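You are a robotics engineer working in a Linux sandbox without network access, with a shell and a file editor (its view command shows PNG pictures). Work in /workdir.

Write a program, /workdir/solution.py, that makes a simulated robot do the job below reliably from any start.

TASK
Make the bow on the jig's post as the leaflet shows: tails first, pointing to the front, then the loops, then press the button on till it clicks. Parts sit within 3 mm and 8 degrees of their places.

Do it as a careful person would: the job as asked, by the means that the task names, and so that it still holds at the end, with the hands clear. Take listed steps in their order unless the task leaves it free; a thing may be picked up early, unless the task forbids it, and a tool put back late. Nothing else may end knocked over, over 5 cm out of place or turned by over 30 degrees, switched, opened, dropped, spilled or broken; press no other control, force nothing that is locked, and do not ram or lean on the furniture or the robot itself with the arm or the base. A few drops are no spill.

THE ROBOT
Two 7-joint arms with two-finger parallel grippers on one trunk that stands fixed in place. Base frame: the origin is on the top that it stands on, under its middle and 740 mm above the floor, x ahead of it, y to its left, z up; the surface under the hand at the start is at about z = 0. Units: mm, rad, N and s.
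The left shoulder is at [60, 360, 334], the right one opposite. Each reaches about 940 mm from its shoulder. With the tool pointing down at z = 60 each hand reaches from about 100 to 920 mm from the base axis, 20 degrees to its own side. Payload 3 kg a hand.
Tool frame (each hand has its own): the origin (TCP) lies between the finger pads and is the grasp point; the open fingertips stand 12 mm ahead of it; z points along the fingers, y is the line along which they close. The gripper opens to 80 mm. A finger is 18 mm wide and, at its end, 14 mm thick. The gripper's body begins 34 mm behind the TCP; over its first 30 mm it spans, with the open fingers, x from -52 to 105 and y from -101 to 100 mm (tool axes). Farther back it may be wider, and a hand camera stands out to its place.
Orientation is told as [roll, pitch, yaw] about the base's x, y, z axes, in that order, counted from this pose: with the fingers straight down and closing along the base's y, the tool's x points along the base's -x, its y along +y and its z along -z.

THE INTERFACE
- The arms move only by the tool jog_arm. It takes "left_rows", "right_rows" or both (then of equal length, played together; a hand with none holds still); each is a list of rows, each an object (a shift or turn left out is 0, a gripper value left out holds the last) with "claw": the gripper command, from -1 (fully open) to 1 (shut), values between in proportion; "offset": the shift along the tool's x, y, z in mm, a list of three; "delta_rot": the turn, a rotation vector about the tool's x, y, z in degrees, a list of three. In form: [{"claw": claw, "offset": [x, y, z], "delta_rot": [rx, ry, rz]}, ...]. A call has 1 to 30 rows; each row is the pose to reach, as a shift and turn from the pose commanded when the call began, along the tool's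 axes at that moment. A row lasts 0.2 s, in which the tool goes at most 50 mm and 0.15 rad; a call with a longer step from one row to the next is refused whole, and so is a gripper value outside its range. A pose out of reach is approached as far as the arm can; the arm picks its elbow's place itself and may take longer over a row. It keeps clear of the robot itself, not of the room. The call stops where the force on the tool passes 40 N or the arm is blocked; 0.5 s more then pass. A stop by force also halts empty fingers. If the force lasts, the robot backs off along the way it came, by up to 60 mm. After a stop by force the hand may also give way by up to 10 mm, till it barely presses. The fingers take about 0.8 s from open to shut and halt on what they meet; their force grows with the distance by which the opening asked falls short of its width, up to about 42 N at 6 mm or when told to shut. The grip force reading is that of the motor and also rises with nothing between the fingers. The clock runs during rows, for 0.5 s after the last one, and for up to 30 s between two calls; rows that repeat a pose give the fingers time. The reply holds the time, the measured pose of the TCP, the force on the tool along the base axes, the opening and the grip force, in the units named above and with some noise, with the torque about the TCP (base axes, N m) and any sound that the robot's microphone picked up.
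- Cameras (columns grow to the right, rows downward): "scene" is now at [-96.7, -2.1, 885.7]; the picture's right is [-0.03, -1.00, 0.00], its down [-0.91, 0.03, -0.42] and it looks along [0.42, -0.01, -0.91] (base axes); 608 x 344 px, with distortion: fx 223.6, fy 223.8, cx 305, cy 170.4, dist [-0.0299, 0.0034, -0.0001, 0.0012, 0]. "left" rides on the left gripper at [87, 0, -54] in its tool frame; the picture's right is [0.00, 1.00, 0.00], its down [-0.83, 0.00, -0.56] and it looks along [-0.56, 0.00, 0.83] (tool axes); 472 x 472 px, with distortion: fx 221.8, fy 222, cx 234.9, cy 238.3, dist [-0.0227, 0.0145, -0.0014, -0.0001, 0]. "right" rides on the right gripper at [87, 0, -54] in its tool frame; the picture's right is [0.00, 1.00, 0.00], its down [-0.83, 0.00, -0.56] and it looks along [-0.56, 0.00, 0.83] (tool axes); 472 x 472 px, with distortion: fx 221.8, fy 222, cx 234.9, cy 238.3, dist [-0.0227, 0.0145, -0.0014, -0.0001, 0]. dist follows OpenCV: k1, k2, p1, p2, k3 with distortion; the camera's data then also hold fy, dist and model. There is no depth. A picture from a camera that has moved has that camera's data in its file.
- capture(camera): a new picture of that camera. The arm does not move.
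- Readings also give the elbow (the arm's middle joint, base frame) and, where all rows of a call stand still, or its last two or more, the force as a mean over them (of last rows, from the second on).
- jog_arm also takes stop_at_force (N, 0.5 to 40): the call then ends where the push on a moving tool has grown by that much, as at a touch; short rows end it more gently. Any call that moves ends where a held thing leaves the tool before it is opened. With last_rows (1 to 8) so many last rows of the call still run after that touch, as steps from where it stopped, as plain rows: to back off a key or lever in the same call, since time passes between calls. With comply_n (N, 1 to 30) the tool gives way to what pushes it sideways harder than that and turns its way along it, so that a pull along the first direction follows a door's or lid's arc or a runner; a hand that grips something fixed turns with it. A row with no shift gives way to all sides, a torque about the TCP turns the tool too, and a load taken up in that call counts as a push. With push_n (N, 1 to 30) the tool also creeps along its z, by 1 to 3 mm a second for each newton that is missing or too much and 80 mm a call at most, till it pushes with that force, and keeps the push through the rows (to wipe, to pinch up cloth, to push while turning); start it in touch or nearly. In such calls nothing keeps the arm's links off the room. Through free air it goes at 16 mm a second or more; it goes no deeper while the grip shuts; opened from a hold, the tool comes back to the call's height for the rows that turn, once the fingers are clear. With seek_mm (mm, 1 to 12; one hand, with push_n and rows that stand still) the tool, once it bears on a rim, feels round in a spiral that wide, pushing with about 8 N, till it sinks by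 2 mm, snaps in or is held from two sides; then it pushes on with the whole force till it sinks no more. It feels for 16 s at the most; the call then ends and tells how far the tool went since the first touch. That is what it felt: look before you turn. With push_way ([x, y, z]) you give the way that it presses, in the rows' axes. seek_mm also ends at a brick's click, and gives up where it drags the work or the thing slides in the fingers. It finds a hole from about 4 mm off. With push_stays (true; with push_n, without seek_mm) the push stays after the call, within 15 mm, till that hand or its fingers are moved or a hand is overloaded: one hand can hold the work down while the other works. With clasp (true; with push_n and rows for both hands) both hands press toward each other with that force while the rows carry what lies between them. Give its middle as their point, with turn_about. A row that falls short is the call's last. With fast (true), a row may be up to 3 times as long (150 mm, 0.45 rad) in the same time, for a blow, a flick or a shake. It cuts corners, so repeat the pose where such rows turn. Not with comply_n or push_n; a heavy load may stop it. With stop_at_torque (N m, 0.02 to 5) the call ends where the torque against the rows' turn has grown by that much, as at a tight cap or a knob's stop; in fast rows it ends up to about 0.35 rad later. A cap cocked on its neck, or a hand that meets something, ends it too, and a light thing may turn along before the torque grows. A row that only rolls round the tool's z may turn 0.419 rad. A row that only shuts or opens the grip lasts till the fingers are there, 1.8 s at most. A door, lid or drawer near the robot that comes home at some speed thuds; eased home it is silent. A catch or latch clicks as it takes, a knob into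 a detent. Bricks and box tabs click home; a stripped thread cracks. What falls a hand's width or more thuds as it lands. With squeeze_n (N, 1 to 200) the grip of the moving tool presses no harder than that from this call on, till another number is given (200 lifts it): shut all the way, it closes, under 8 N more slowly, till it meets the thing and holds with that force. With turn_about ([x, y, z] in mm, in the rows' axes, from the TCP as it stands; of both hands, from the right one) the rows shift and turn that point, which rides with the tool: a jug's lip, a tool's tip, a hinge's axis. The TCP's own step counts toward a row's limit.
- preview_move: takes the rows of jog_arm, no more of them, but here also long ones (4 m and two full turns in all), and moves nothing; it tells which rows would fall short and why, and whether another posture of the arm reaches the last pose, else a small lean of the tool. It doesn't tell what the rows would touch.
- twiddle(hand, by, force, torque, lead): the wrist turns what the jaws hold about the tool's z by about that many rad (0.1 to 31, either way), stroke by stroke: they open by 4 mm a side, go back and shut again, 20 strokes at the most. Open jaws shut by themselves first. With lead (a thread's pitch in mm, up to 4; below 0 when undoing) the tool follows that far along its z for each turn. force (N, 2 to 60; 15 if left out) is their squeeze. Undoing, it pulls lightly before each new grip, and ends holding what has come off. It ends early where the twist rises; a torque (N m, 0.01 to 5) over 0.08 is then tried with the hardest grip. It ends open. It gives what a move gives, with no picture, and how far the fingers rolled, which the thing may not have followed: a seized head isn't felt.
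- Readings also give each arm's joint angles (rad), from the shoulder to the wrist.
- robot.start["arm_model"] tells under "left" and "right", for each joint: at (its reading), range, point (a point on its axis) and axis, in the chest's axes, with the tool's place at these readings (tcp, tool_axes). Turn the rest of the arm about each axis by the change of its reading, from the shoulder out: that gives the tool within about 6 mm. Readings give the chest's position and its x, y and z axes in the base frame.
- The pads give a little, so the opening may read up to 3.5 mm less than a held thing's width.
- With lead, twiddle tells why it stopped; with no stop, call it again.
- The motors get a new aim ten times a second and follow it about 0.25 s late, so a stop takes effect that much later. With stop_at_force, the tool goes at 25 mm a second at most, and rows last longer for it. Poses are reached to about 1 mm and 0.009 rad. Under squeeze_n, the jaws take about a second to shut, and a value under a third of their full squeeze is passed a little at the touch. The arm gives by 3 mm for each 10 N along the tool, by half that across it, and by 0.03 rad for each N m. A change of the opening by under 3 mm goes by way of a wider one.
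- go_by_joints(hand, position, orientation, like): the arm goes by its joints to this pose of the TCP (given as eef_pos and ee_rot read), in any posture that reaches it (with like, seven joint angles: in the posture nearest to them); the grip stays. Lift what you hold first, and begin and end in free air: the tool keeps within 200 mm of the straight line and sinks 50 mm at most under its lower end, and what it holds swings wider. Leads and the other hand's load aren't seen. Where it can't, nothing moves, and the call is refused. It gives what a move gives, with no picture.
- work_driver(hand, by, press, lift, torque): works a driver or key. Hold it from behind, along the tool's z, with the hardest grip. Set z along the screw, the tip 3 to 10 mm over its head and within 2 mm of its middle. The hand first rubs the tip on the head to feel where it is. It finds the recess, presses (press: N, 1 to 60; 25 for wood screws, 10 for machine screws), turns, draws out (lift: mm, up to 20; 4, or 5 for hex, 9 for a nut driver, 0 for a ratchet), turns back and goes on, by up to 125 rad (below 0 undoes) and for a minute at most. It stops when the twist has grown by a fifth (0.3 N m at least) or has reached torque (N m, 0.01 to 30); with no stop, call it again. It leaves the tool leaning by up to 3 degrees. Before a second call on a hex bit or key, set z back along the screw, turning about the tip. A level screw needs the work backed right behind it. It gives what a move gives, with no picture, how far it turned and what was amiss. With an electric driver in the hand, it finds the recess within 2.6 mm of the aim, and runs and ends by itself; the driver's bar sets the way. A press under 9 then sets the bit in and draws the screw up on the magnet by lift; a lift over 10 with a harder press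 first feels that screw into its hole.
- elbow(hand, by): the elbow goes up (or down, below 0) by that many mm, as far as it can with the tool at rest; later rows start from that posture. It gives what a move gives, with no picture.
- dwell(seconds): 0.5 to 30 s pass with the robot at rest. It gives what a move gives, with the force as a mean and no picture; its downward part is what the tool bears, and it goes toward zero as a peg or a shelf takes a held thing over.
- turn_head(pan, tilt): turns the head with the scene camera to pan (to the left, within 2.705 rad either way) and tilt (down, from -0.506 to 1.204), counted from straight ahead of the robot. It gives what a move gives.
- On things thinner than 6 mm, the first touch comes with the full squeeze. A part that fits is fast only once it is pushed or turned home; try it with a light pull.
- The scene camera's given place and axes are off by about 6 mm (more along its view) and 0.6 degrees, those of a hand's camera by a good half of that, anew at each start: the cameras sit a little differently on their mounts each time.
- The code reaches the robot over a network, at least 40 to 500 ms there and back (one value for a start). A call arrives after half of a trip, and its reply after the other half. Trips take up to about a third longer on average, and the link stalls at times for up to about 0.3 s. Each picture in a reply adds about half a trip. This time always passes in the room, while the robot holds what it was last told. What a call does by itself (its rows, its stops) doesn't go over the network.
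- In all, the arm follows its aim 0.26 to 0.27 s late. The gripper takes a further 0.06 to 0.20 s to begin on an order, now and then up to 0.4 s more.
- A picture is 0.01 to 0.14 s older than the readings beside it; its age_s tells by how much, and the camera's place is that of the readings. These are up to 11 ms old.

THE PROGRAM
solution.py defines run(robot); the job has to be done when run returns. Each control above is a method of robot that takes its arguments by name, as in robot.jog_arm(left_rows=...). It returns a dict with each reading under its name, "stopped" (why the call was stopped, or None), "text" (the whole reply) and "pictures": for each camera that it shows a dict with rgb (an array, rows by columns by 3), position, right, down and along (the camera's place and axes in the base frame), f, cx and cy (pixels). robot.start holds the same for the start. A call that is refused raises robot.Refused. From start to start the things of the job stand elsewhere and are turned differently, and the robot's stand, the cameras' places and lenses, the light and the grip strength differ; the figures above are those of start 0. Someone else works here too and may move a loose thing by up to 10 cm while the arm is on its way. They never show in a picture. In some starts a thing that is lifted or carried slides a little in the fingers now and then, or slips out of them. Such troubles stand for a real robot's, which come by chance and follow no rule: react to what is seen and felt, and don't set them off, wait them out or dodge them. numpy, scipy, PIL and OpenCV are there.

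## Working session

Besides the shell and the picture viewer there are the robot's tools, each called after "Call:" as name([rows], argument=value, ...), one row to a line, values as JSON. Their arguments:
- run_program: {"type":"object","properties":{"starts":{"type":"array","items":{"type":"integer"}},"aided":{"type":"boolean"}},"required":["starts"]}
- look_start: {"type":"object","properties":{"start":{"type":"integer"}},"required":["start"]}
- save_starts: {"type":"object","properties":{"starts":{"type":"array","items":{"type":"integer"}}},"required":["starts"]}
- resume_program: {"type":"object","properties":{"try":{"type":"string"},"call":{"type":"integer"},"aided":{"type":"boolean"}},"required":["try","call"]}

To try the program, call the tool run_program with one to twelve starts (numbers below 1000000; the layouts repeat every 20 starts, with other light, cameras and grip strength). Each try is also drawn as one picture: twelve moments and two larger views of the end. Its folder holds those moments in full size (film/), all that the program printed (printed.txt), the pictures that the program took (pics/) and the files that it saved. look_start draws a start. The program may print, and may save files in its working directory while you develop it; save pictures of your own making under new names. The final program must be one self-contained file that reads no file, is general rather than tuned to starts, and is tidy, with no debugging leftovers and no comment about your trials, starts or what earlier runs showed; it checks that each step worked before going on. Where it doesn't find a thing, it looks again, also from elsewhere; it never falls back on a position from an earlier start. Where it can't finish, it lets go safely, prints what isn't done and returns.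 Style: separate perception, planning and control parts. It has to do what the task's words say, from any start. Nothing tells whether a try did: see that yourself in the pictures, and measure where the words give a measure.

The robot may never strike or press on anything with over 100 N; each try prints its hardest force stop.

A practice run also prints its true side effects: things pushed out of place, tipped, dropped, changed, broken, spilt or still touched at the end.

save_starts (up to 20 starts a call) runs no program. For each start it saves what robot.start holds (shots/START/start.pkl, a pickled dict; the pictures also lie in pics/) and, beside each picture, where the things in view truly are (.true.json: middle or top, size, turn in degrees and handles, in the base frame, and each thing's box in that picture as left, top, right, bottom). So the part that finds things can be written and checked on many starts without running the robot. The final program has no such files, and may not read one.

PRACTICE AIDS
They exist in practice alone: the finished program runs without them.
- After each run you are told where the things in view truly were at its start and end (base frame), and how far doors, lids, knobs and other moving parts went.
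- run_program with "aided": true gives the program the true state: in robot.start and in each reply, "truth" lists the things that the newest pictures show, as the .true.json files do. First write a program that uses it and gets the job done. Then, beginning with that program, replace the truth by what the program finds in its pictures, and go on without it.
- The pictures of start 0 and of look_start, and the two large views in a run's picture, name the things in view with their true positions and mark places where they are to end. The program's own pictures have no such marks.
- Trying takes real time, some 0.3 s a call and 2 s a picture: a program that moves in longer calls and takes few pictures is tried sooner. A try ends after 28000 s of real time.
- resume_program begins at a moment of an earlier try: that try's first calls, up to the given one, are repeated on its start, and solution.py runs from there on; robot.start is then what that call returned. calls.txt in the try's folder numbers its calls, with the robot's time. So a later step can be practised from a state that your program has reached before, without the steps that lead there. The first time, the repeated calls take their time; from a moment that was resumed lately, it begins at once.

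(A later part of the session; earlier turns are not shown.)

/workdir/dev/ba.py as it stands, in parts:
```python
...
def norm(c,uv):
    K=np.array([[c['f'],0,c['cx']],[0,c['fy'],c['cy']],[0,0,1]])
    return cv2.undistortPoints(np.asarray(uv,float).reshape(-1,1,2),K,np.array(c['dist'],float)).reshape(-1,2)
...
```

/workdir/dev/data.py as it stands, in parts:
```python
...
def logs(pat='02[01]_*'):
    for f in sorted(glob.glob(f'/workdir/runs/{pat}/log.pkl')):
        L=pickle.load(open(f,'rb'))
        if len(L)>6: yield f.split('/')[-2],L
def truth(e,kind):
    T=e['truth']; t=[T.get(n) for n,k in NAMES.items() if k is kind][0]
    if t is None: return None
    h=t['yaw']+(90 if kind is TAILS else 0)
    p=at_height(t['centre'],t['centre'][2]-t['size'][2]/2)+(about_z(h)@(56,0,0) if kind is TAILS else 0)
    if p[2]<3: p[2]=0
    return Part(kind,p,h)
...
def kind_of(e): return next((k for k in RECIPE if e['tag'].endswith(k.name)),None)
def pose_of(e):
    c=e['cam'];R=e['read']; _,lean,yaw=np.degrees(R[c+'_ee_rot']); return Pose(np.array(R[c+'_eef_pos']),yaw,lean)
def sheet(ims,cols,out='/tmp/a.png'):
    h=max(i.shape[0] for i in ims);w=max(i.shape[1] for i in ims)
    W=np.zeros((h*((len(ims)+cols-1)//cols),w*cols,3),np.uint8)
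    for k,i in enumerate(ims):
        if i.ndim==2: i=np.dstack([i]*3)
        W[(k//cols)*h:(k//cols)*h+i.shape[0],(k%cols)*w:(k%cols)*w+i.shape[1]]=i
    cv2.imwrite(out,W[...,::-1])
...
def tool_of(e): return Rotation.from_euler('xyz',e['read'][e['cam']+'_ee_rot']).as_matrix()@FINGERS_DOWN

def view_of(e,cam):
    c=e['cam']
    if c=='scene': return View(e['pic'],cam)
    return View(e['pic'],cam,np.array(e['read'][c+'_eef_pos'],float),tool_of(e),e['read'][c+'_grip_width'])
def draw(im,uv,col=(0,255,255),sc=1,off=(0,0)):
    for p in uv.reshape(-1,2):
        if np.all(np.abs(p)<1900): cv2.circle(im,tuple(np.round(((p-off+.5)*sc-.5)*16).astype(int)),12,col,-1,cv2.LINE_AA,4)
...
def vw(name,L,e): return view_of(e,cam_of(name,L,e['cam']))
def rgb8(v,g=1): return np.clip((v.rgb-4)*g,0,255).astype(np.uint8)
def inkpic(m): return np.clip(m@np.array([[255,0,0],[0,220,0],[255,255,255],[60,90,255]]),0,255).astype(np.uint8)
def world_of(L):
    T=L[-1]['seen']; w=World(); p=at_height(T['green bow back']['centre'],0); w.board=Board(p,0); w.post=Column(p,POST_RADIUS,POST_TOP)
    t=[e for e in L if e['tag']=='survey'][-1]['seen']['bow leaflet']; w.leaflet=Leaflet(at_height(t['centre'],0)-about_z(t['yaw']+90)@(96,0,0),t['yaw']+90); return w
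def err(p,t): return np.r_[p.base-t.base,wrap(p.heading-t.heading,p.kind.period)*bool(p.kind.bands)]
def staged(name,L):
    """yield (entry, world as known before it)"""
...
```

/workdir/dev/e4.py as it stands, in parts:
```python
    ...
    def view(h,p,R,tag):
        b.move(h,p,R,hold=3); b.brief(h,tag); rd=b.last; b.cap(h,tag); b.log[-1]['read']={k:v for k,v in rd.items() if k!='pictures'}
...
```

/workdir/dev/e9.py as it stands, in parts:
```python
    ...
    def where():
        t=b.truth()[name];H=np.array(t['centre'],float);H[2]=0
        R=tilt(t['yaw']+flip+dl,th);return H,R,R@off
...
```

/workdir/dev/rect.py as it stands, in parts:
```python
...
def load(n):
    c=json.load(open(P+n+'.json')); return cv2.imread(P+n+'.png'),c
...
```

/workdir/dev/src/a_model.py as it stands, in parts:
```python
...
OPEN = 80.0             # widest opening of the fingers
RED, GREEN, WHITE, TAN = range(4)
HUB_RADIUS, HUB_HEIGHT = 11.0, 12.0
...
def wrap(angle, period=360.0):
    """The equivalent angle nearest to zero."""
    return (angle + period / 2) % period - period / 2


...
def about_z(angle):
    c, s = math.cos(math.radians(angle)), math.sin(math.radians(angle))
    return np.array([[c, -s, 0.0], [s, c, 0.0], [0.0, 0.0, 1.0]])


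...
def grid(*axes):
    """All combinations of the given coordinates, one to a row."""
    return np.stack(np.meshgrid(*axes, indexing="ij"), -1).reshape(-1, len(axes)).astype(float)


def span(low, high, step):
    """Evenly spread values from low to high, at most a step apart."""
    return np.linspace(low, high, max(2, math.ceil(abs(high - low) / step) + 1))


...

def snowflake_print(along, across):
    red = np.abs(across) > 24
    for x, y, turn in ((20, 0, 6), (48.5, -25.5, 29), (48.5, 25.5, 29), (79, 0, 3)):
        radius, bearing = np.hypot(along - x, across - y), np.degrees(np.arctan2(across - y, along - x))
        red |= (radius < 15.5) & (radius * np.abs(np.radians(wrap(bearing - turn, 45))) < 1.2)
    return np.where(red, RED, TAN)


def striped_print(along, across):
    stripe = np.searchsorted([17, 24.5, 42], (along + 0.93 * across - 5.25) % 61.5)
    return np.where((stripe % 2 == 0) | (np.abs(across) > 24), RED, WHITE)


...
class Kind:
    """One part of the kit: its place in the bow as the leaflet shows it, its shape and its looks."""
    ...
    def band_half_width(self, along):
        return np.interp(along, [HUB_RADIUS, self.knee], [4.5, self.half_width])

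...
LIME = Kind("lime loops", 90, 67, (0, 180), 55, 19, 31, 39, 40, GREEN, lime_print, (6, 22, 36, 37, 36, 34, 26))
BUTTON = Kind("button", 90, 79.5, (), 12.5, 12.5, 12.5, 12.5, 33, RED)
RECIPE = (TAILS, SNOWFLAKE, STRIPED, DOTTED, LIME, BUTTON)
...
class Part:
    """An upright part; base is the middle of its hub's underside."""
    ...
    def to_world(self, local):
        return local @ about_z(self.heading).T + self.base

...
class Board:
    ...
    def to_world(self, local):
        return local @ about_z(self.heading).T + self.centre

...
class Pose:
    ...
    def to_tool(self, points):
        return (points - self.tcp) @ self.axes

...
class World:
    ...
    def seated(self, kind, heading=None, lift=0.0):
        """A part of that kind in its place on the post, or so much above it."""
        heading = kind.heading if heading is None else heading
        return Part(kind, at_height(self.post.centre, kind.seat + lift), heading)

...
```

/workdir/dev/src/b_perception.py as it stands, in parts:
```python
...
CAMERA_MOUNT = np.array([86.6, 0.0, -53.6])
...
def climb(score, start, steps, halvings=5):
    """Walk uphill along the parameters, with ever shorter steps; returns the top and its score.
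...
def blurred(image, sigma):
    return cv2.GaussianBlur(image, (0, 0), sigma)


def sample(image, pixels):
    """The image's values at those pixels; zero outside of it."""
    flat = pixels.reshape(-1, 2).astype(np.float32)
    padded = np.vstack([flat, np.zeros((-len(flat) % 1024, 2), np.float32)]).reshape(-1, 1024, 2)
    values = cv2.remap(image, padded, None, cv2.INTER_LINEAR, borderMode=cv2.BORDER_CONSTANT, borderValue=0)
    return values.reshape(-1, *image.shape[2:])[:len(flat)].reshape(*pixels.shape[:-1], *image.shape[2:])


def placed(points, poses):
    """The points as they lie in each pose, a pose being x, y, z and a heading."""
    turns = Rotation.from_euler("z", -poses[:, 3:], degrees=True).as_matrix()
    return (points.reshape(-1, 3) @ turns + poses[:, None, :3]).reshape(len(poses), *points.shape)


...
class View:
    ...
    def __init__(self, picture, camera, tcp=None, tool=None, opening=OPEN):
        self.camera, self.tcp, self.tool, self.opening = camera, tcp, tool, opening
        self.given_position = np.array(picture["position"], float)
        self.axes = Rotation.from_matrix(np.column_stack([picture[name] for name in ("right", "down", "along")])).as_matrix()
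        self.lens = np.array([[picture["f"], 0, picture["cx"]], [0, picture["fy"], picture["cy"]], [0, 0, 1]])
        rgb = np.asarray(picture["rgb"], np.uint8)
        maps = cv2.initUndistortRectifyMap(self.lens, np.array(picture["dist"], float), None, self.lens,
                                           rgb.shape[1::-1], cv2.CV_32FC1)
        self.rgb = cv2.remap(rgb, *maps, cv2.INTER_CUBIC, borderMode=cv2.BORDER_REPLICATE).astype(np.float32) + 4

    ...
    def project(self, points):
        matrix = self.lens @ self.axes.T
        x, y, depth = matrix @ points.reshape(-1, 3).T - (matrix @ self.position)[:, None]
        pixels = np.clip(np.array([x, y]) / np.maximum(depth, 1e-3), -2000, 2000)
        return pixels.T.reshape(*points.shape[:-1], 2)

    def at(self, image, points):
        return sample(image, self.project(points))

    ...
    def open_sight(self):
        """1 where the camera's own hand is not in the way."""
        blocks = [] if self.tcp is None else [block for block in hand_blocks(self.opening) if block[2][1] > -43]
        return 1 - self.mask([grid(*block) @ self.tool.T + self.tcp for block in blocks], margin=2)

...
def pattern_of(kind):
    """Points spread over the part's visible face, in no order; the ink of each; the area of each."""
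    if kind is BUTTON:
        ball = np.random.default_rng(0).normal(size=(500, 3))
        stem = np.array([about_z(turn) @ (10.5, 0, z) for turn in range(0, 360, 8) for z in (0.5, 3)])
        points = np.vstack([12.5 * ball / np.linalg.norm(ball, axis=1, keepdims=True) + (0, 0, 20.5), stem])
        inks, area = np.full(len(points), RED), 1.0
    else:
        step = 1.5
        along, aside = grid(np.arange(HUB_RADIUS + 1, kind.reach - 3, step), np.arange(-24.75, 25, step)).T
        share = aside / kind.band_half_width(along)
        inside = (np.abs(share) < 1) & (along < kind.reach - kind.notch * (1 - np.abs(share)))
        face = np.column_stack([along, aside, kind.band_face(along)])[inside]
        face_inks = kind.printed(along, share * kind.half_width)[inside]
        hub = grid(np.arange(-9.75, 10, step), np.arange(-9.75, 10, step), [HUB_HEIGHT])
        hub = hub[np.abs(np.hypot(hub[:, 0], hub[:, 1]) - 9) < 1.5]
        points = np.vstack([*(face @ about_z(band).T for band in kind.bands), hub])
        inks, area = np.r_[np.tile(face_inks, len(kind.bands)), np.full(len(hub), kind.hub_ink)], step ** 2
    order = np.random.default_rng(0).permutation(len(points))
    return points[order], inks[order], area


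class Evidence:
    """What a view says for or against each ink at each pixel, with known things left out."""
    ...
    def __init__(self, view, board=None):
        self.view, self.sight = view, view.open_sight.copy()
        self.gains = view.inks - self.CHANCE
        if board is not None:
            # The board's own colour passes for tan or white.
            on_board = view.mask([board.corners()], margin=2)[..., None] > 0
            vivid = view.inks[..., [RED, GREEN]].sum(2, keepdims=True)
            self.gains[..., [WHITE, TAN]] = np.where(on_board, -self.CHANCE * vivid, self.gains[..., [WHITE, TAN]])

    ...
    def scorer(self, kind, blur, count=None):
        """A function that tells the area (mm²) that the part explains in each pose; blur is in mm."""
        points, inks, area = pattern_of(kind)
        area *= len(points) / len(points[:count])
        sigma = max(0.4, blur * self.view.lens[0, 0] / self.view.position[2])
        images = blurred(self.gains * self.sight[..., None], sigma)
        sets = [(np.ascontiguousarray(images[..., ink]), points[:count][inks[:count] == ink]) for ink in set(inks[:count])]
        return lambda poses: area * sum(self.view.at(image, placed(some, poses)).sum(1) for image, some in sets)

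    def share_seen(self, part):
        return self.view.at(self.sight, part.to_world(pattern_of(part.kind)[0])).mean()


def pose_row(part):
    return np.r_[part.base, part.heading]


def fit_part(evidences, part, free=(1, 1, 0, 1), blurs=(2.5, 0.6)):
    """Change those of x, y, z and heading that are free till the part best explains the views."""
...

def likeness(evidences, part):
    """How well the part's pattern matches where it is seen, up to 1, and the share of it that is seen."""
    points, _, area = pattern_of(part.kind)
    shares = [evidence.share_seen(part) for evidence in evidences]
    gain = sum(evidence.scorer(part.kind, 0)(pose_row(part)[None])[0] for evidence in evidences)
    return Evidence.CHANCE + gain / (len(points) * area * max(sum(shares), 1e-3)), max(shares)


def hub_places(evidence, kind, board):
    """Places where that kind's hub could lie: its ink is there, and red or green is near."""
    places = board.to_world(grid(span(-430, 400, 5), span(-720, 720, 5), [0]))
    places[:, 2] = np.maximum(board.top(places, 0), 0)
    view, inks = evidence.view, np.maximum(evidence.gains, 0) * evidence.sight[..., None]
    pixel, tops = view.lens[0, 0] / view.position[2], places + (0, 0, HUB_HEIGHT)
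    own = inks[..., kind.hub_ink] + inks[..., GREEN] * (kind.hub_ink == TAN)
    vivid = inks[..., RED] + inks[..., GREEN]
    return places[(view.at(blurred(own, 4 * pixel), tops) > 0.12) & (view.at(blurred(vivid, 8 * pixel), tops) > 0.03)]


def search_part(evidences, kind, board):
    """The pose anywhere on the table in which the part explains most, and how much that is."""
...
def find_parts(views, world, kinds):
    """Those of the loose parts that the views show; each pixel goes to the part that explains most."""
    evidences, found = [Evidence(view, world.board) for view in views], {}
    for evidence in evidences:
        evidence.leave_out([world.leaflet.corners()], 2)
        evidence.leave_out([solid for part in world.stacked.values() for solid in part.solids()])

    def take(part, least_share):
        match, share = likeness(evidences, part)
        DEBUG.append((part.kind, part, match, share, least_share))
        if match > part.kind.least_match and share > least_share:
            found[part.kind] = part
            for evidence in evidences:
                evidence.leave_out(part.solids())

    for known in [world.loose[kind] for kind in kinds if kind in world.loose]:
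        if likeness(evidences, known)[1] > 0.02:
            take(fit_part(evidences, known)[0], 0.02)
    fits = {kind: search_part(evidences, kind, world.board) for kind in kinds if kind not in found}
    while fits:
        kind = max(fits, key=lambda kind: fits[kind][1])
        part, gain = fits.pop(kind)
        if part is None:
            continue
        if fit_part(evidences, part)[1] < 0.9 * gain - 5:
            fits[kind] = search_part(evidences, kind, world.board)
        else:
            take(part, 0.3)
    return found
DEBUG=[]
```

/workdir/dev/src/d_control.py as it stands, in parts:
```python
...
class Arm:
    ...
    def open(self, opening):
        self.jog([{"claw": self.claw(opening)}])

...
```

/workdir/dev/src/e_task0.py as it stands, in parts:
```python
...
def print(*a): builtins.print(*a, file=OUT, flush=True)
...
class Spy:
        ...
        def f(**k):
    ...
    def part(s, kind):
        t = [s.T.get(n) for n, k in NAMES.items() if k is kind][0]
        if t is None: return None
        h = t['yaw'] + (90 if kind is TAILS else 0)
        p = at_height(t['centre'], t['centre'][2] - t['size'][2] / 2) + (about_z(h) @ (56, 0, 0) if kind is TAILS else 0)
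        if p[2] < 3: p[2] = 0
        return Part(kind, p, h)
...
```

```bash
cd /workdir/dev; python - <<'E'
import pickle,numpy as np
G=pickle.load(open('/tmp/G.pkl','rb'))
for k in sorted(G):
    if not k[1]:
        print(k,[(round(g[0],2),round(g[1],2),int(np.hypot(g[2],g[3])),g[6]) for g in G[k] if g[0]>.45 and g[1]>k[2]][:14])
E
```

```text
('button', np.False_, 0.02, False) [(np.float32(0.69), np.float32(0.38), 12, '28hover dot'), (np.float32(0.71), np.float32(0.54), 8, '37hover lim')]
('button', np.False_, 0.02, True) []
('button', np.False_, 0.3, False) [(np.float32(0.77), np.float32(0.7), 640, '26put tails'), (np.float32(0.66), np.float32(0.34), 377, '26lost tail'), (np.float32(0.59), np.float32(0.72), 311, '28put strip'), (np.float32(0.78), np.float32(0.58), 334, '28hover str'), (np.float32(0.61), np.float32(1.0), 649, '33put tails')]
('dotted loops', np.False_, 0.02, False) [(np.float32(0.74), np.float32(0.68), 7, '29hover str')]
('dotted loops', np.False_, 0.3, False) [(np.float32(0.56), np.float32(0.31), 662, '26put tails')]
('lime loops', np.False_, 0.02, False) [(np.float32(0.54), np.float32(0.06), 15, '26lost tail'), (np.float32(0.68), np.float32(0.27), 7, '38hover dot'), (np.float32(0.77), np.float32(0.08), 14, '39hover dot')]
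('lime loops', np.False_, 0.02, True) []
('lime loops', np.False_, 0.3, False) [(np.float32(0.46), np.float32(0.45), 280, '26hover tai'), (np.float32(0.46), np.float32(0.47), 279, '26hover tai'), (np.float32(0.47), np.float32(0.44), 279, '28put strip'), (np.float32(0.54), np.float32(0.38), 279, '37lost2 tai')]
('snowflake loops', np.False_, 0.02, False) [(np.float32(0.61), np.float32(0.12), 18, '26hover tai'), (np.float32(0.64), np.float32(0.29), 15, '29hover tai'), (np.float32(0.61), np.float32(0.31), 20, '31hover tai'), (np.float32(0.65), np.float32(0.37), 20, '37lost2 tai'), (np.float32(0.74), np.float32(0.06), 14, '37hover tai')]
('snowflake loops', np.False_, 0.02, True) []
('snowflake loops', np.False_, 0.3, False) []
('striped loops', np.False_, 0.02, True) []
('striped loops', np.False_, 0.3, False) []
('tails', np.False_, 0.02, True) [(np.float32(0.54), np.float32(0.78), 1, '26put tails'), (np.float32(0.54), np.float32(0.88), 6, '33put tails'), (np.float32(0.46), np.float32(0.91), 33, '47put tails')]
```

```bash
cd /workdir/dev; python - <<'E'
s=open('src/b_perception.py').read()
a=s.index('def likeness'); b=s.index('def hub_places')
s=s[:a]+'''def likeness(evidences, part):
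    """How the part's pattern correlates with what the views show there, and the share of it that is seen."""
    points, inks, _ = pattern_of(part.kind)
    points = part.to_world(points)
    seen = [evidence.view.at(evidence.sight, points) > 0.99 for evidence in evidences]
    if sum(map(np.sum, seen)) < 20:
        return 0.0, 0.0
    shown = np.vstack([evidence.view.at(evidence.view.inks, points[some]) for evidence, some in zip(evidences, seen)])
    printed = np.vstack([np.eye(5)[inks[some]] for some in seen])
    shown, printed = ((values - values.mean(0))[:, [RED, GREEN]].ravel() for values in (shown, printed))
    return shown @ printed / (np.linalg.norm(shown) * np.linalg.norm(printed) + 1), max(map(np.mean, seen))


'''+s[b:]
s=s.replace('''    def share_seen(self, part):
        return self.view.at(self.sight, part.to_world(pattern_of(part.kind)[0])).mean()

''','')
s=s.replace('''        points = np.vstack([12.5 * ball / np.linalg.norm(ball, axis=1, keepdims=True) + (0, 0, 20.5), stem])
        inks, area = np.full(len(points), RED), 1.0
''','''        around = np.array([about_z(turn) @ (21, 0, 17) for turn in range(0, 360, 2)])
        points = np.vstack([12.5 * ball / np.linalg.norm(ball, axis=1, keepdims=True) + (0, 0, 20.5), stem, around])
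        inks, area = np.repeat([RED, BARE], [len(points) - len(around), len(around)]), 1.0
''')
s=s.replace("self.gains = view.inks - self.CHANCE","self.gains = np.dstack([view.inks - self.CHANCE, -view.inks[..., RED]])")
s=s.replace("np.maximum(evidence.gains, 0) * evidence","np.maximum(evidence.gains[..., :BARE], 0) * evidence")
s=s.replace("images = blurred(self.gains * self.sight[..., None], sigma)\n        sets = [(np.ascontiguousarray(images[..., ink]), points[:count][inks[:count] == ink]) for ink in set(inks[:count])]","points, inks = points[:count], inks[:count]\n        sets = [(blurred(self.gains[..., ink] * self.sight, sigma), points[inks == ink]) for ink in set(inks)]")
s=s.replace('''    flat = pixels.reshape(-1, 2).astype(np.float32)
    padded = np.vstack([flat, np.zeros((-len(flat) % 1024, 2), np.float32)]).reshape(-1, 1024, 2)
''','''    flat = pixels.reshape(-1, 2).astype(np.float32)
    padded = np.vstack([flat, np.zeros((1024 - len(flat) % 1024, 2), np.float32)]).reshape(-1, 1024, 2)
''')
open('src/b_perception.py','w').write(s)
s=open('src/a_model.py').read()
s=s.replace("RED, GREEN, WHITE, TAN = range(4)","RED, GREEN, WHITE, TAN, BARE = range(5)")
open('src/a_model.py','w').write(s)
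E
cat > /tmp/v.py <<'E'
exec(open('/workdir/dev/data.py').read())
import collections
G=collections.defaultdict(list); T=[]
Kind.least_match=.4
for name,L in list(logs())[int(sys.argv[1])::2]:
    w=world_of(L); es=[e for e in L if e['tag']=='survey' and e['cam']!='scene']
    t=time.time(); DEBUG.clear(); F=find_parts([vw(name,L,e) for e in es],w,RECIPE); T.append(time.time()-t)
    for k,p,m,s,ls in DEBUG:
        d=err(p,truth(es[0],k) or truth(es[1],k)); G[k.name,bool(np.hypot(*d[:2])<8 and abs(d[3])<6),'survey'].append((m,s,*d,name[9:]))
    for e,w in staged(name,L):
        if not e['tag'].startswith(('hover','lost','put')): continue
        DEBUG.clear(); F=find_parts([vw(name,L,e)],w,[k for k in RECIPE if k in w.loose])
        for k,p,m,s,ls in DEBUG:
            tr=truth(e,k) or w.loose[k]; d=err(p,tr); good=bool(np.hypot(*d[:2])<8 and abs(d[3])<6)
            G[k.name,good,'near'].append((m,s,*d,name[9:]+e['tag'][:9]))
        k=kind_of(e)
        if k not in F: print('MISSED',name,e['tag'],truth(e,k).base)
pickle.dump(dict(G),open(f'/tmp/G{sys.argv[1]}.pkl','wb')); print(np.mean(T))
E
cat > /tmp/w.py <<'E'
import pickle,numpy as np,collections
np.set_printoptions(precision=2,suppress=True,linewidth=200)
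G=collections.defaultdict(list)
for i in (0,1):
    for k,v in pickle.load(open(f'/tmp/G{i}.pkl','rb')).items(): G[k]+=v
for key in sorted(G):
    g=[g for g in G[key] if g[1]>.5]; X=np.array([x[:6] for x in g])
    if len(X): print(key,len(X),'m',np.percentile(X[:,0],[0,5,50,95,100]),*(('sd',X[:,[2,3,5]].std(0),'max',abs(X[:,[2,3,5]]).max(0)) if key[1] else [(round(float(x[0]),2),round(float(x[1]),1),int(np.hypot(x[2],x[3])),x[6]) for x in g if x[0]>.3]))
E
export OMP_NUM_THREADS=1; python /tmp/v.py 0 & python /tmp/v.py 1; wait; python /tmp/w.py
```

```text
6.247103548049926
Still running in the background as job /tmp/bash_jobs.1000/69061fd1666a (pid 3850).
```

```bash
kill -- -$(cat /tmp/bash_jobs.1000/69061fd1666a/pid); cd /workdir/dev; python - <<'E'
s=open('src/b_perception.py').read()
a=s.index('    while fits:'); b=s.index('    return found\nDEBUG')
s=s[:a]+'''    for kind, (part, gain) in sorted(fits.items(), key=lambda item: -item[1][1]):
        if part is not None and fit_part(evidences, part)[1] < 0.9 * gain:
            part, _ = search_part(evidences, kind, world.board)
        if part is not None:
            take(part, 0.3)
'''+s[b:]
open('src/b_perception.py','w').write(s)
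E
export OMP_NUM_THREADS=1; timeout 500 python /tmp/v.py 0 & timeout 500 python /tmp/v.py 1; wait; python /tmp/w.py
```

```text
7.184754186206394
6.924849891662598
('button', False, 'near') 9 m [0.   0.11 0.36 0.53 0.6 ] (0.39, 0.6, 668, '33put tails') (0.31, 0.7, 650, '26put tails') (0.36, 0.8, 574, '28hover tai') (0.42, 0.8, 313, '28put strip') (0.34, 0.6, 336, '28hover str') (0.37, 0.6, 710, '37hover tai') (0.6, 0.5, 8, '37hover lim')
('button', True, 'near') 41 m [0.43 0.63 0.86 0.89 0.9 ] sd [0.72 0.77 0.  ] max [2.34 2.51 0.  ]
('button', True, 'survey') 19 m [0.73 0.75 0.81 0.84 0.86] sd [1.42 1.43 0.  ] max [3.05 3.88 0.  ]
('dotted loops', False, 'near') 3 m [-0.03 -0.02  0.05  0.44  0.48] (0.48, 0.7, 7, '29hover str')
('dotted loops', True, 'near') 52 m [0.71 0.77 0.83 0.84 0.85] sd [0.51 0.69 0.27] max [2.32 2.68 0.86]
('dotted loops', True, 'survey') 19 m [0.74 0.74 0.8  0.82 0.83] sd [1.   1.36 0.34] max [2.23 3.65 0.88]
('lime loops', False, 'near') 5 m [0.21 0.21 0.28 0.39 0.39] (0.38, 0.7, 482, '33put tails') (0.39, 0.5, 581, '26put tails')
('lime loops', True, 'near') 27 m [0.35 0.38 0.81 0.82 0.83] sd [0.75 0.56 0.65] max [3.   1.89 1.61]
('lime loops', True, 'survey') 19 m [0.68 0.72 0.77 0.79 0.79] sd [1.08 1.19 0.4 ] max [2.77 3.15 1.4 ]
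('snowflake loops', False, 'near') 2 m [0.05 0.05 0.06 0.06 0.06]
('snowflake loops', True, 'near') 32 m [0.53 0.54 0.58 0.61 0.61] sd [0.54 0.76 0.41] max [1.56 2.37 1.06]
('snowflake loops', True, 'survey') 19 m [0.54 0.55 0.56 0.58 0.58] sd [1.48 1.4  0.37] max [2.95 2.98 0.63]
('striped loops', True, 'near') 49 m [0.81 0.81 0.83 0.86 0.87] sd [0.5  0.55 0.32] max [1.19 2.41 0.84]
('striped loops', True, 'survey') 19 m [0.79 0.8  0.83 0.85 0.85] sd [1.48 1.72 0.42] max [3.38 3.27 1.15]
('tails', False, 'near') 13 m [0.   0.03 0.25 0.58 0.59] (0.58, 0.9, 6, '33put tails') (0.31, 0.9, 33, '47put tails') (0.37, 0.9, 12, '21put tails') (0.59, 0.8, 1, '26put tails') (0.42, 1.0, 19, '28hover tai') (0.47, 1.0, 6, '32put tails')
('tails', True, 'near') 53 m [0.92 0.92 0.97 0.98 0.98] sd [0.6  0.63 0.47] max [1.7  1.36 1.7 ]
('tails', True, 'survey') 19 m [0.93 0.93 0.95 0.96 0.97] sd [1.15 1.39 0.35] max [2.61 4.1  0.92]
```

```bash
cd /workdir/dev; python - <<'E'
s=open('src/a_model.py').read()
a=s.index('def snowflake_print'); b=s.index('def striped_print')
s=s[:a]+'''def snowflake_print(along, across):
    red = np.abs(across) > 23.6
    for x, y, turn in ((20, 0, 6), (48.5, -25.5, 30), (48.5, 25.5, 30), (79, 0, 47)):
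        radius, bearing = np.hypot(along - x, across - y), np.degrees(np.arctan2(across - y, along - x)) - turn
        feathered = (np.abs(wrap(bearing, 90)) < 22.5) & (radius > 8)
        red |= (radius < 15.5) & (radius * np.abs(np.radians(wrap(bearing, 45))) < np.where(feathered, 2, 0.9))
    return np.where(red, RED, TAN)


'''+s[b:]
open('src/a_model.py','w').write(s)
E
cat > /tmp/v.py <<'E'
exec(open('/workdir/dev/data.py').read())
import collections
G=collections.defaultdict(list)
for name,L in list(logs())[int(sys.argv[1])::2]:
    last=None
    for e,w in staged(name,L):
        k=kind_of(e); tag=e['tag'].split()[0]; tr=truth(e,k)
        if tr is None: continue
        if tag=='shut' and tr.base[2]==0:
            ev=[Evidence(vw(name,L,e),w.board)]; p,_=fit_part(ev,w.loose[k]); held=pose_of(e); last=(held.to_tool(p.base),p.heading-held.yaw)
        elif tag=='over' and e['read'][e['cam']+'_grip_width']>15 and last:
            now=pose_of(e); p0=Part(k,now.to_world(last[0]),now.yaw+last[1]); ev=[Evidence(vw(name,L,e))]
            G[k.name,'dead'].append((0,0,*err(p0,tr),name[9:]))
            p=max((fit_part(ev,replace(p0,heading=p0.heading+d),(.5,.5,.5,1),(1.5,.4)) for d in (0,-6,6)),key=lambda f:f[1])[0]
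        elif tag=='seated':
            ev=[Evidence(vw(name,L,e))]; p0=w.seated(k)
            p=max((fit_part(ev,replace(p0,heading=p0.heading+d),(.3,.3,1,1),(1.5,.4)) for d in (0,-6,6)),key=lambda f:f[1])[0]
        else: continue
        G[k.name,tag].append((*likeness(ev,p),*err(p,tr),name[9:]))
pickle.dump(dict(G),open(f'/tmp/G{sys.argv[1]}.pkl','wb'))
E
cat > /tmp/w.py <<'E'
import pickle,numpy as np,collections
np.set_printoptions(precision=1,suppress=True,linewidth=200)
G=collections.defaultdict(list)
for i in (0,1):
    for k,v in pickle.load(open(f'/tmp/G{i}.pkl','rb')).items(): G[k]+=v
for key in sorted(G,key=lambda k:k[::-1]):
    g=G[key]; X=np.array([x[:6] for x in g])
    print(key[1],key[0][:5],len(X),'m',np.percentile(X[:,0]*100,[0,50]),'mean',X[:,2:].mean(0),'sd',X[:,2:].std(0),'max',abs(X[:,2:]).max(0),[x[6] for x in g if max(np.abs(x[2:6]))>2.2])
E
export OMP_NUM_THREADS=1; timeout 500 python /tmp/v.py 0 & timeout 500 python /tmp/v.py 1; wait; python /tmp/w.py
```

```text
dead butto 16 m [0. 0.] mean [ 0.2 -0.7  0.2  0. ] sd [0.6 0.5 1.  0. ] max [1.6 1.7 3.8 0. ] ['31']
dead dotte 16 m [0. 0.] mean [ 0.  -0.   0.1  0.6] sd [0.5 0.4 0.5 1.3] max [1.  0.9 1.  4.1] ['31', '37']
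dead lime  16 m [0. 0.] mean [ 1.5  8.3 -0.1  1.2] sd [13.1 20.4  0.4  4.4] max [47.5 66.5  0.8 16.8] ['25', '33', '21', '28']
dead snowf 18 m [0. 0.] mean [-0.   0.2  0.2 -0. ] sd [0.6 0.4 0.9 2. ] max [1.5 1.  3.6 5.1] ['22', '25', '30', '37']
dead strip 19 m [0. 0.] mean [ 0.1  0.3  0.  -0.2] sd [0.3 0.6 0.5 2.2] max [0.7 1.9 1.4 6.7] ['25', '29', '24', '30']
dead tails 27 m [0. 0.] mean [-0.5 -0.  -0.   0. ] sd [0.4 0.5 0.6 0.5] max [1.3 0.9 1.7 1.5] []
over butto 16 m [16.  48.3] mean [  0.2  16.3 -20.2   0. ] sd [0.7 4.5 5.2 0. ] max [ 2.3 23.6 25.3  0. ] ['20', '22', '25', '29', '31', '33', '38', '47', '21', '24', '28', '30', '32', '34', '37', '39']
over dotte 16 m [81.5 83.5] mean [ 0.   0.1 -1.   0.2] sd [0.7 0.4 0.5 0.4] max [1.1 0.9 2.2 0.8] []
over lime  16 m [ 4.1 82.9] mean [ 1.4 11.7 -4.3  2.9] sd [13.7 24.2  2.7  4.8] max [48.2 75.5 10.7 19.5] ['20', '22', '25', '29', '31', '33', '38', '47', '21', '24', '28', '30', '32', '34', '37', '39']
over snowf 18 m [55.8 64.5] mean [-0.   0.1 -0.1  0. ] sd [0.5 0.5 0.6 0.4] max [1.  1.2 1.1 0.9] []
over strip 19 m [82.3 83.4] mean [-0.   0.3 -2.4  1. ] sd [0.4 1.1 0.8 0.4] max [0.9 2.4 3.6 2.1] ['29', '31', '38', '21', '21', '24', '28', '28', '30', '32', '37', '39']
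over tails 27 m [80.1 97.8] mean [-1.3  1.  -6.4  0.1] sd [ 3.6  4.7 10.2  0.5] max [13.7 14.5 25.1  1.2] ['20', '20', '27', '47', '21', '26', '32']
seated butto 16 m [46.4 65.9] mean [  0.2   9.3 -12.8   0. ] sd [0.8 1.4 3.8 0. ] max [ 1.7 12.4 19.2  0. ] ['20', '22', '25', '29', '31', '33', '38', '47', '21', '24', '28', '30', '32', '34', '37', '39']
seated dotte 16 m [80.6 81.3] mean [ 0.1  0.1 -1.7  0. ] sd [0.5 0.3 0.5 0.3] max [0.9 0.7 2.4 0.6] ['22', '31', '21']
seated lime  16 m [57.1 82.4] mean [ 0.1  1.4 -4.   1.3] sd [0.4 1.7 0.7 0.5] max [0.9 5.5 4.9 2.1] ['20', '22', '25', '29', '31', '33', '38', '47', '21', '24', '28', '30', '32', '34', '37', '39']
seated snowf 17 m [62.8 64.8] mean [-0.1  0.1  0.4  0.1] sd [0.3 0.5 0.3 0.4] max [0.6 1.1 1.1 0.6] []
seated strip 16 m [82.7 83.7] mean [ 0.4  0.6 -4.   1.1] sd [0.8 1.  0.4 0.6] max [1.7 1.9 4.7 1.9] ['20', '22', '25', '29', '31', '33', '38', '47', '21', '24', '28', '30', '32', '34', '37', '39']
seated tails 17 m [94.2 96.9] mean [-1.  -0.4 -0.3 -0.1] sd [0.4 0.6 2.7 0.4] max [ 1.7  1.4 10.9  1. ] ['28']
shut butto 17 m [-5.9 62. ] mean [ 0.  -0.6  0.   0. ] sd [0.5 0.6 0.  0. ] max [0.9 1.6 0.  0. ] []
shut dotte 16 m [82.9 83.9] mean [0.1 0.4 0.  0.1] sd [0.3 0.4 0.  0.4] max [0.6 0.9 0.  0.7] []
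shut lime  16 m [ 9.5 82.8] mean [2.1 8.8 0.  1.3] sd [ 8.5 22.5  0.   4.1] max [34.9 74.   0.  16.6] ['33', '21']
shut snowf 19 m [59.6 63.7] mean [0.  0.1 0.  0.1] sd [0.3 0.3 0.  0.3] max [0.7 0.8 0.  0.8] []
shut strip 21 m [82.3 84.2] mean [ 0.2  0.2  0.  -0.1] sd [0.3 0.5 0.  0.4] max [0.9 1.  0.  0.7] []
shut tails 32 m [ 7.4 98. ] mean [-1.7 -0.4  0.  -0.3] sd [6.7 3.3 0.  1.6] max [39.2 18.5  0.   9.1] ['28']
```

```bash
cd /workdir/dev; cat >> src/b_perception.py <<'E'


def align_part(view, part, free, swing=6):
    """Fine fit of a part that may lie over others: by the print inside its outline alone."""
    points, inks, _ = pattern_of(part.kind)
    inner = inner_points(part.kind) & (view.at(blurred(view.open_sight, 4), part.to_world(points)) > 0.95)
    points, printed = points[inner], np.eye(5)[inks[inner]][:, [RED, GREEN]]
    printed = (printed - printed.mean(0)).ravel()

    def correlation(poses, image):
        shown = view.at(image, placed(points, poses))
        shown = (shown - shown.mean(1, keepdims=True)).reshape(len(poses), -1)
        return shown @ printed / (np.linalg.norm(shown, axis=1) * np.linalg.norm(printed) + 1)

    soft, sharp = (blurred(view.inks[..., [RED, GREEN]], sigma) for sigma in (2.5, 0.7))
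    poses = pose_row(part) + grid([0], [0], [0], span(-swing, swing, 1))
    pose, _ = climb(lambda poses: correlation(poses, soft), poses[np.argmax(correlation(poses, soft))], free, 2)
    pose, score = climb(lambda poses: correlation(poses, sharp), pose, np.multiply(free, 0.5), 3)
    return Part(part.kind, pose[:3], pose[3]), score

def inner_points(kind):
    points=pattern_of(kind)[0]; ok=np.zeros(len(points),bool)
    for band in kind.bands:
        l=points@about_z(band); ok|=(l[:,0]>14)&(l[:,0]<kind.reach-INSET[0]-kind.notch*(1-abs(l[:,1])/25))&(abs(l[:,1])<kind.band_half_width(l[:,0])-INSET[1])
    return ok
INSET=(7,1.5)
E
cat > /tmp/v.py <<'E'
exec(open('/workdir/dev/data.py').read())
import collections
G=collections.defaultdict(list)
for name,L in list(logs())[int(sys.argv[1])::2]:
    last=None
    for e,w in staged(name,L):
        k=kind_of(e); tag=e['tag'].split()[0]; tr=truth(e,k)
        if tr is None or k is BUTTON or tag not in('shut','over','seated'): continue
        v=vw(name,L,e)
        if tag=='shut' and tr.base[2]==0:
            if np.linalg.norm(tr.base-w.loose[k].base)>10: print(name,e['tag'],tr.base,w.loose[k].base,e['read'][e['cam']+'_grip_width'],pose_of(e).tcp); last=None; continue
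            p,s=align_part(v,fit_part([Evidence(v,w.board)],w.loose[k])[0],(1,1,0,1)); held=pose_of(e); last=(held.to_tool(p.base),p.heading-held.yaw)
        elif tag=='over' and e['read'][e['cam']+'_grip_width']>15 and last:
            now=pose_of(e); p0=Part(k,now.to_world(last[0]),now.yaw+last[1])
            G[k.name,'dead'].append((0,0,*err(p0,tr),name[9:]))
            p,s=align_part(v,p0,(1,1,1,1),10)
        elif tag=='seated':
            p,s=align_part(v,w.seated(k),(.5,.5,2,1),12)
        else: continue
        G[k.name,tag].append((s,0,*err(p,tr),name[9:]))
pickle.dump(dict(G),open(f'/tmp/G{sys.argv[1]}.pkl','wb'))
E
export OMP_NUM_THREADS=1; timeout 500 python /tmp/v.py 0 & timeout 500 python /tmp/v.py 1; wait; python /tmp/w.py
```

```text
020_start28 shut tails [589.95 278.77   0.  ] [501.61 244.76   0.  ] 0.2 [504.  244.3  24.1]
dead dotte 16 m [0. 0.] mean [-0.  -0.   0.1  0.6] sd [0.4 0.4 0.5 1.3] max [0.7 0.8 1.  4.1] ['31', '37']
dead lime  16 m [0. 0.] mean [ 1.1  7.  -0.1  0.7] sd [13.9 17.3  0.4  5.5] max [47.7 61.9  0.8 17.8] ['25', '33', '21', '28']
dead snowf 18 m [0. 0.] mean [-0.1  0.1  0.2  0.1] sd [0.5 0.4 0.9 2. ] max [1.5 0.9 3.6 5.1] ['22', '25', '30', '37']
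dead strip 19 m [0. 0.] mean [0.3 0.5 0.  0.1] sd [0.7 0.8 0.5 2.2] max [1.5 1.6 1.4 6.3] ['25', '29', '24', '30']
dead tails 27 m [0. 0.] mean [-0.6  0.1 -0.  -0.1] sd [0.8 1.  0.6 0.5] max [3.4 2.3 1.7 1.5] ['27', '21', '26']
over dotte 16 m [86.5 87.2] mean [-0.  -0.   0.4  0.1] sd [0.3 0.4 0.3 0.4] max [0.7 0.7 0.9 0.9] []
over lime  16 m [ 0.  88.8] mean [ 1.   6.6 -1.   1.2] sd [14.5 16.2  2.   1.9] max [48.7 61.9  7.4  7.8] ['25', '33', '21']
over snowf 18 m [65.  67.3] mean [-0.   0.1  0.6  0.1] sd [0.4 0.4 0.5 0.3] max [0.9 1.  1.5 0.7] []
over strip 19 m [90.3 91. ] mean [ 0.3  0.6 -0.7  0.5] sd [0.8 0.9 0.5 0.5] max [1.5 2.  1.7 2. ] []
over tails 27 m [96.  98.5] mean [-1.1 -0.   2.8 -0.1] sd [1.1 0.8 2.1 0.3] max [3.4 2.  8.  0.7] ['20', '22', '25', '27', '29', '31', '33', '38', '47', '47', '21', '24', '26', '28', '30', '32', '32', '34', '37', '39', '39']
seated dotte 16 m [86.3 87.2] mean [0.1 0.1 0.1 0.1] sd [0.3 0.3 0.3 0.3] max [0.6 0.6 0.8 0.6] []
seated lime  16 m [62.8 89.2] mean [ 0.2  0.6 -1.2  0.4] sd [0.3 0.8 0.7 0.3] max [0.9 2.  2.2 0.9] ['34', '37']
seated snowf 17 m [64.4 66.3] mean [-0.1  0.   0.1  0.1] sd [0.3 0.6 0.3 0.4] max [0.5 1.  0.5 0.8] []
seated strip 16 m [89.3 90.6] mean [ 0.6  0.6 -2.9  0.7] sd [1.  0.8 0.5 0.5] max [2.  1.6 4.  1.5] ['20', '22', '25', '29', '33', '38', '47', '21', '24', '28', '30', '32', '34', '37', '39']
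seated tails 17 m [96.7 97.6] mean [-2.3 -0.4  8.1 -0.1] sd [0.4 0.6 1.8 0.3] max [ 2.9  1.5 10.2  0.9] ['20', '22', '25', '29', '31', '33', '36', '38', '47', '21', '24', '28', '30', '32', '34', '37', '39']
shut dotte 16 m [86.5 87.2] mean [0.1 0.2 0.  0.1] sd [0.3 0.4 0.  0.3] max [0.5 0.8 0.  0.8] []
shut lime  16 m [ 0.  88.3] mean [1.5 7.6 0.  0.8] sd [ 9.5 19.7  0.   5.3] max [35.9 69.5  0.  17.6] ['33', '21']
shut snowf 19 m [64.4 66.5] mean [0.  0.  0.  0.2] sd [0.3 0.4 0.  0.3] max [0.7 0.7 0.  0.8] []
shut strip 21 m [90.1 91. ] mean [0.5 0.7 0.  0.1] sd [0.4 0.8 0.  0.4] max [1.  1.8 0.  1. ] []
shut tails 31 m [94.8 98.1] mean [-0.7  0.2  0.  -0.1] sd [1.  0.6 0.  0.4] max [3.8 2.1 0.  0.9] ['20', '27', '32']
```

```bash
cd /workdir/dev; python - <<'E'
s=open('src/b_perception.py').read()
s=s[:s.index('\n\ndef align_part')]
open('src/b_perception.py','w').write(s)
E
cat > /tmp/v.py <<'E'
exec(open('/workdir/dev/data.py').read())
ims=[]
for name,L in logs():
    if name[9:] not in('33','21','25','28'): continue
    for e,w in staged(name,L):
        k=kind_of(e); tag=e['tag'].split()[0]; tr=truth(e,k)
        if k is LIME and tag=='shut' and len(ims)<8:
            v=vw(name,L,e); p,g=fit_part([Evidence(v,w.board)],w.loose[k]); print(name,err(w.loose[k],tr),err(p,tr),g)
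            im=rgb8(v,1.5); draw(im,v.project(p.to_world(pattern_of(k)[0][:200]))); ims+=[im[60:400],inkpic(v.inks*v.open_sight[...,None])[60:400]]
sheet(ims,4)
E
python /tmp/v.py
```

```text
020_start21 [4.6  2.63 0.   0.36] [-3.17 61.78  0.   -4.34] 90.84166
020_start25 [4.6  1.63 0.   0.36] [0.78 1.71 0.   0.51] 291.2319
020_start28 [3.6  2.63 0.   0.36] [-0.15  0.58  0.    1.11] 639.022
021_start33 [3.6  2.63 0.   0.36] [34.93 74.01  0.   16.58] 126.71089
```

View /tmp/a.png

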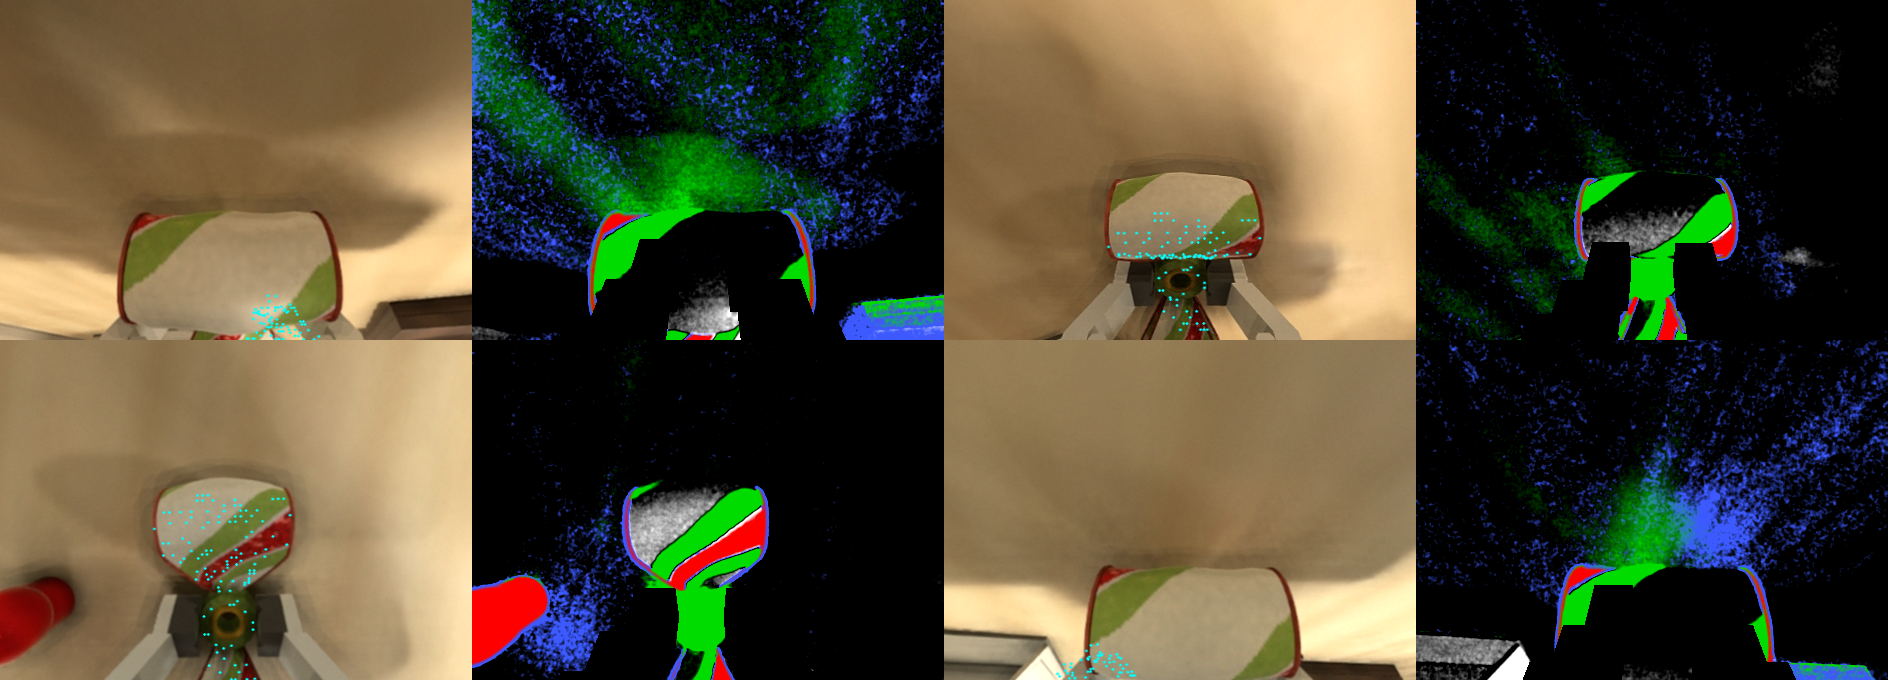

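```bash
cd /workdir/dev; cat > /tmp/v.py <<'E'
exec(open('/workdir/dev/data.py').read())
D=[]
for name,L in logs():
    H={}
    for e in L:
        if e['cam']=='scene': continue
        D.append((np.array(e['pic']['position'])-e['read'][e['cam']+'_eef_pos'])@tool_of(e))
        if e['tag'].startswith('seated'):
            for k in RECIPE[:min(5,RECIPE.index(kind_of(e))+1)]:
                p=truth(e,k)
                if p: H.setdefault(k.name[:3],[]).append(int(wrap(p.heading-k.heading,k.period)))
    print(name[9:],{k:v for k,v in H.items() if max(v)-min(v)>1})
D=np.array(D); print(D.mean(0),D.std(0),np.abs(D-D.mean(0)).max(0))
E
python /tmp/v.py; grep -h "plan .*post True" ../runs/021*/trace.txt | awk '{print $2,$4,$6,$(NF-5)}' | sed 's/\]//' | awk '{print $4}' | sort -n | uniq -c | tr '\n' ';'
```

```text
20 {}
21 {'tai': [0, 0, -2, -2, -2, -2], 'sno': [0, -2, -2, -2, -2]}
22 {}
24 {}
25 {}
26 {}
27 {}
28 {}
29 {'str': [-5, -5, -3, -3]}
30 {}
31 {}
32 {}
33 {}
34 {}
36 {}
37 {}
38 {'str': [0, -2, -2, -2]}
39 {}
47 {}
[ 86.78  -0.11 -53.64] [0.71 0.72 0.44] [1.92 2.   1.28]
     12 19.;     11 37.7;      1 42.6;     71 43.;      9 55.;      9 67.3;      9 79.5;
```

```bash
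cd /workdir/dev; cat > /tmp/v.py <<'E'
exec(open('/workdir/dev/data.py').read())
for name,L in list(logs())[3:5]:
    for e in L[:22]:
        if e['cam']!='left': continue
        v=view_of(e,None); T=tool_of(e); d=(v.given_position-v.tcp)
        A=T.T@v.axes; A0=np.array([[0,-.8281,-.5606],[1,0,0],[0,-.5606,.8281]])
        print(name[9:],e['tag'][:10],d@T,'base',d-T@CAMERA_MOUNT,Rotation.from_matrix(A@A0.T).as_rotvec(degrees=True),e['pic'].get('age_s'))
E
python /tmp/v.py
```

```text
24 start [ 86.6  -0.3 -53.3] base [-0.  -0.3 -0.3] [-0.02 -0.11 -0.02] 0.024
24 survey [ 86.52  -0.24 -53.22] base [-0.05 -0.24 -0.38] [-0.04 -0.1   0.  ] 0.026
24 post [ 86.44  -0.2  -53.64] base [-0.15 -0.21  0.01] [ 0.06 -0.15 -0.13] 0.022
24 post [ 86.63  -0.24 -53.33] base [-0.02 -0.25 -0.26] [-0.05 -0.07  0.03] 0.053
24 hover tail [ 86.74  -0.45 -53.38] base [-0.3  -0.41 -0.08] [ 0.08 -0.2  -0.09] 0.031
24 shut tails [ 86.38  -0.32 -53.44] base [ 0.03 -0.33 -0.26] [ 0.03 -0.05 -0.06] 0.025
24 over tails [ 86.08   0.04 -53.74] base [ 0.49  0.04 -0.22] [ 0.06 -0.1  -0.07] 0.055
24 seated tai [ 86.68  -0.32 -53.37] base [-0.21 -0.31 -0.12] [ 0.03 -0.09 -0.03] 0.052
24 hover snow [ 86.73  -0.24 -53.13] base [ 0.17 -0.38 -0.34] [-0.03 -0.22  0.01] 0.044
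24 shut snowf [ 86.99  -0.24 -53.28] base [ 0.14 -0.53 -0.08] [ 0.08 -0.15 -0.06] 0.031
24 over snowf [ 86.42  -0.09 -53.61] base [-0.03 -0.18 -0.08] [ 0.03 -0.07 -0.12] 0.036
24 seated sno [ 86.18  -0.12 -53.4 ] base [-0.03 -0.29 -0.38] [ 0.09 -0.07 -0.07] 0.053
25 start [ 86.8  -0.3 -53.4] base [-0.2 -0.3 -0.2] [-0.06 -0.09 -0.14] 0.04
25 survey [ 86.81  -0.03 -53.44] base [-0.25 -0.03 -0.08] [ 0.02 -0.09 -0.2 ] 0.042
25 post [ 86.71  -0.28 -53.42] base [-0.31  0.06 -0.15] [ 0.03 -0.05 -0.1 ] 0.028
25 post [ 87.04   0.41 -53.18] base [-0.6   0.26 -0.34] [-0.09 -0.15 -0.04] 0.036
25 hover tail [ 86.67   0.03 -52.99] base [-0.44 -0.04 -0.42] [ 0.13 -0.13 -0.18] 0.021
25 shut tails [ 86.85  -0.13 -53.06] base [-0.5  -0.23 -0.25] [ 0.07 -0.12 -0.15] 0.026
25 over tails [ 86.88   0.1  -53.47] base [-0.29  0.1   0.08] [ 0.11 -0.09 -0.17] 0.042
25 seated tai [ 86.7   -0.02 -53.28] base [-0.29 -0.02 -0.18] [-0.03 -0.1  -0.09] 0.037
25 hover snow [ 86.9    0.18 -52.92] base [-0.56 -0.29 -0.44] [ 0.01 -0.11 -0.13] 0.036
25 shut snowf [ 86.68   0.06 -53.22] base [-0.23 -0.13 -0.29] [ 0.08 -0.11 -0.22] 0.029
25 over snowf [ 86.51  -0.12 -53.67] base [-0.1  -0.13  0.02] [ 0.1  -0.04 -0.1 ] 0.036
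25 seated sno [ 86.54  -0.16 -53.36] base [-0.17  0.04 -0.24] [ 0.14 -0.09 -0.09] 0.03
```

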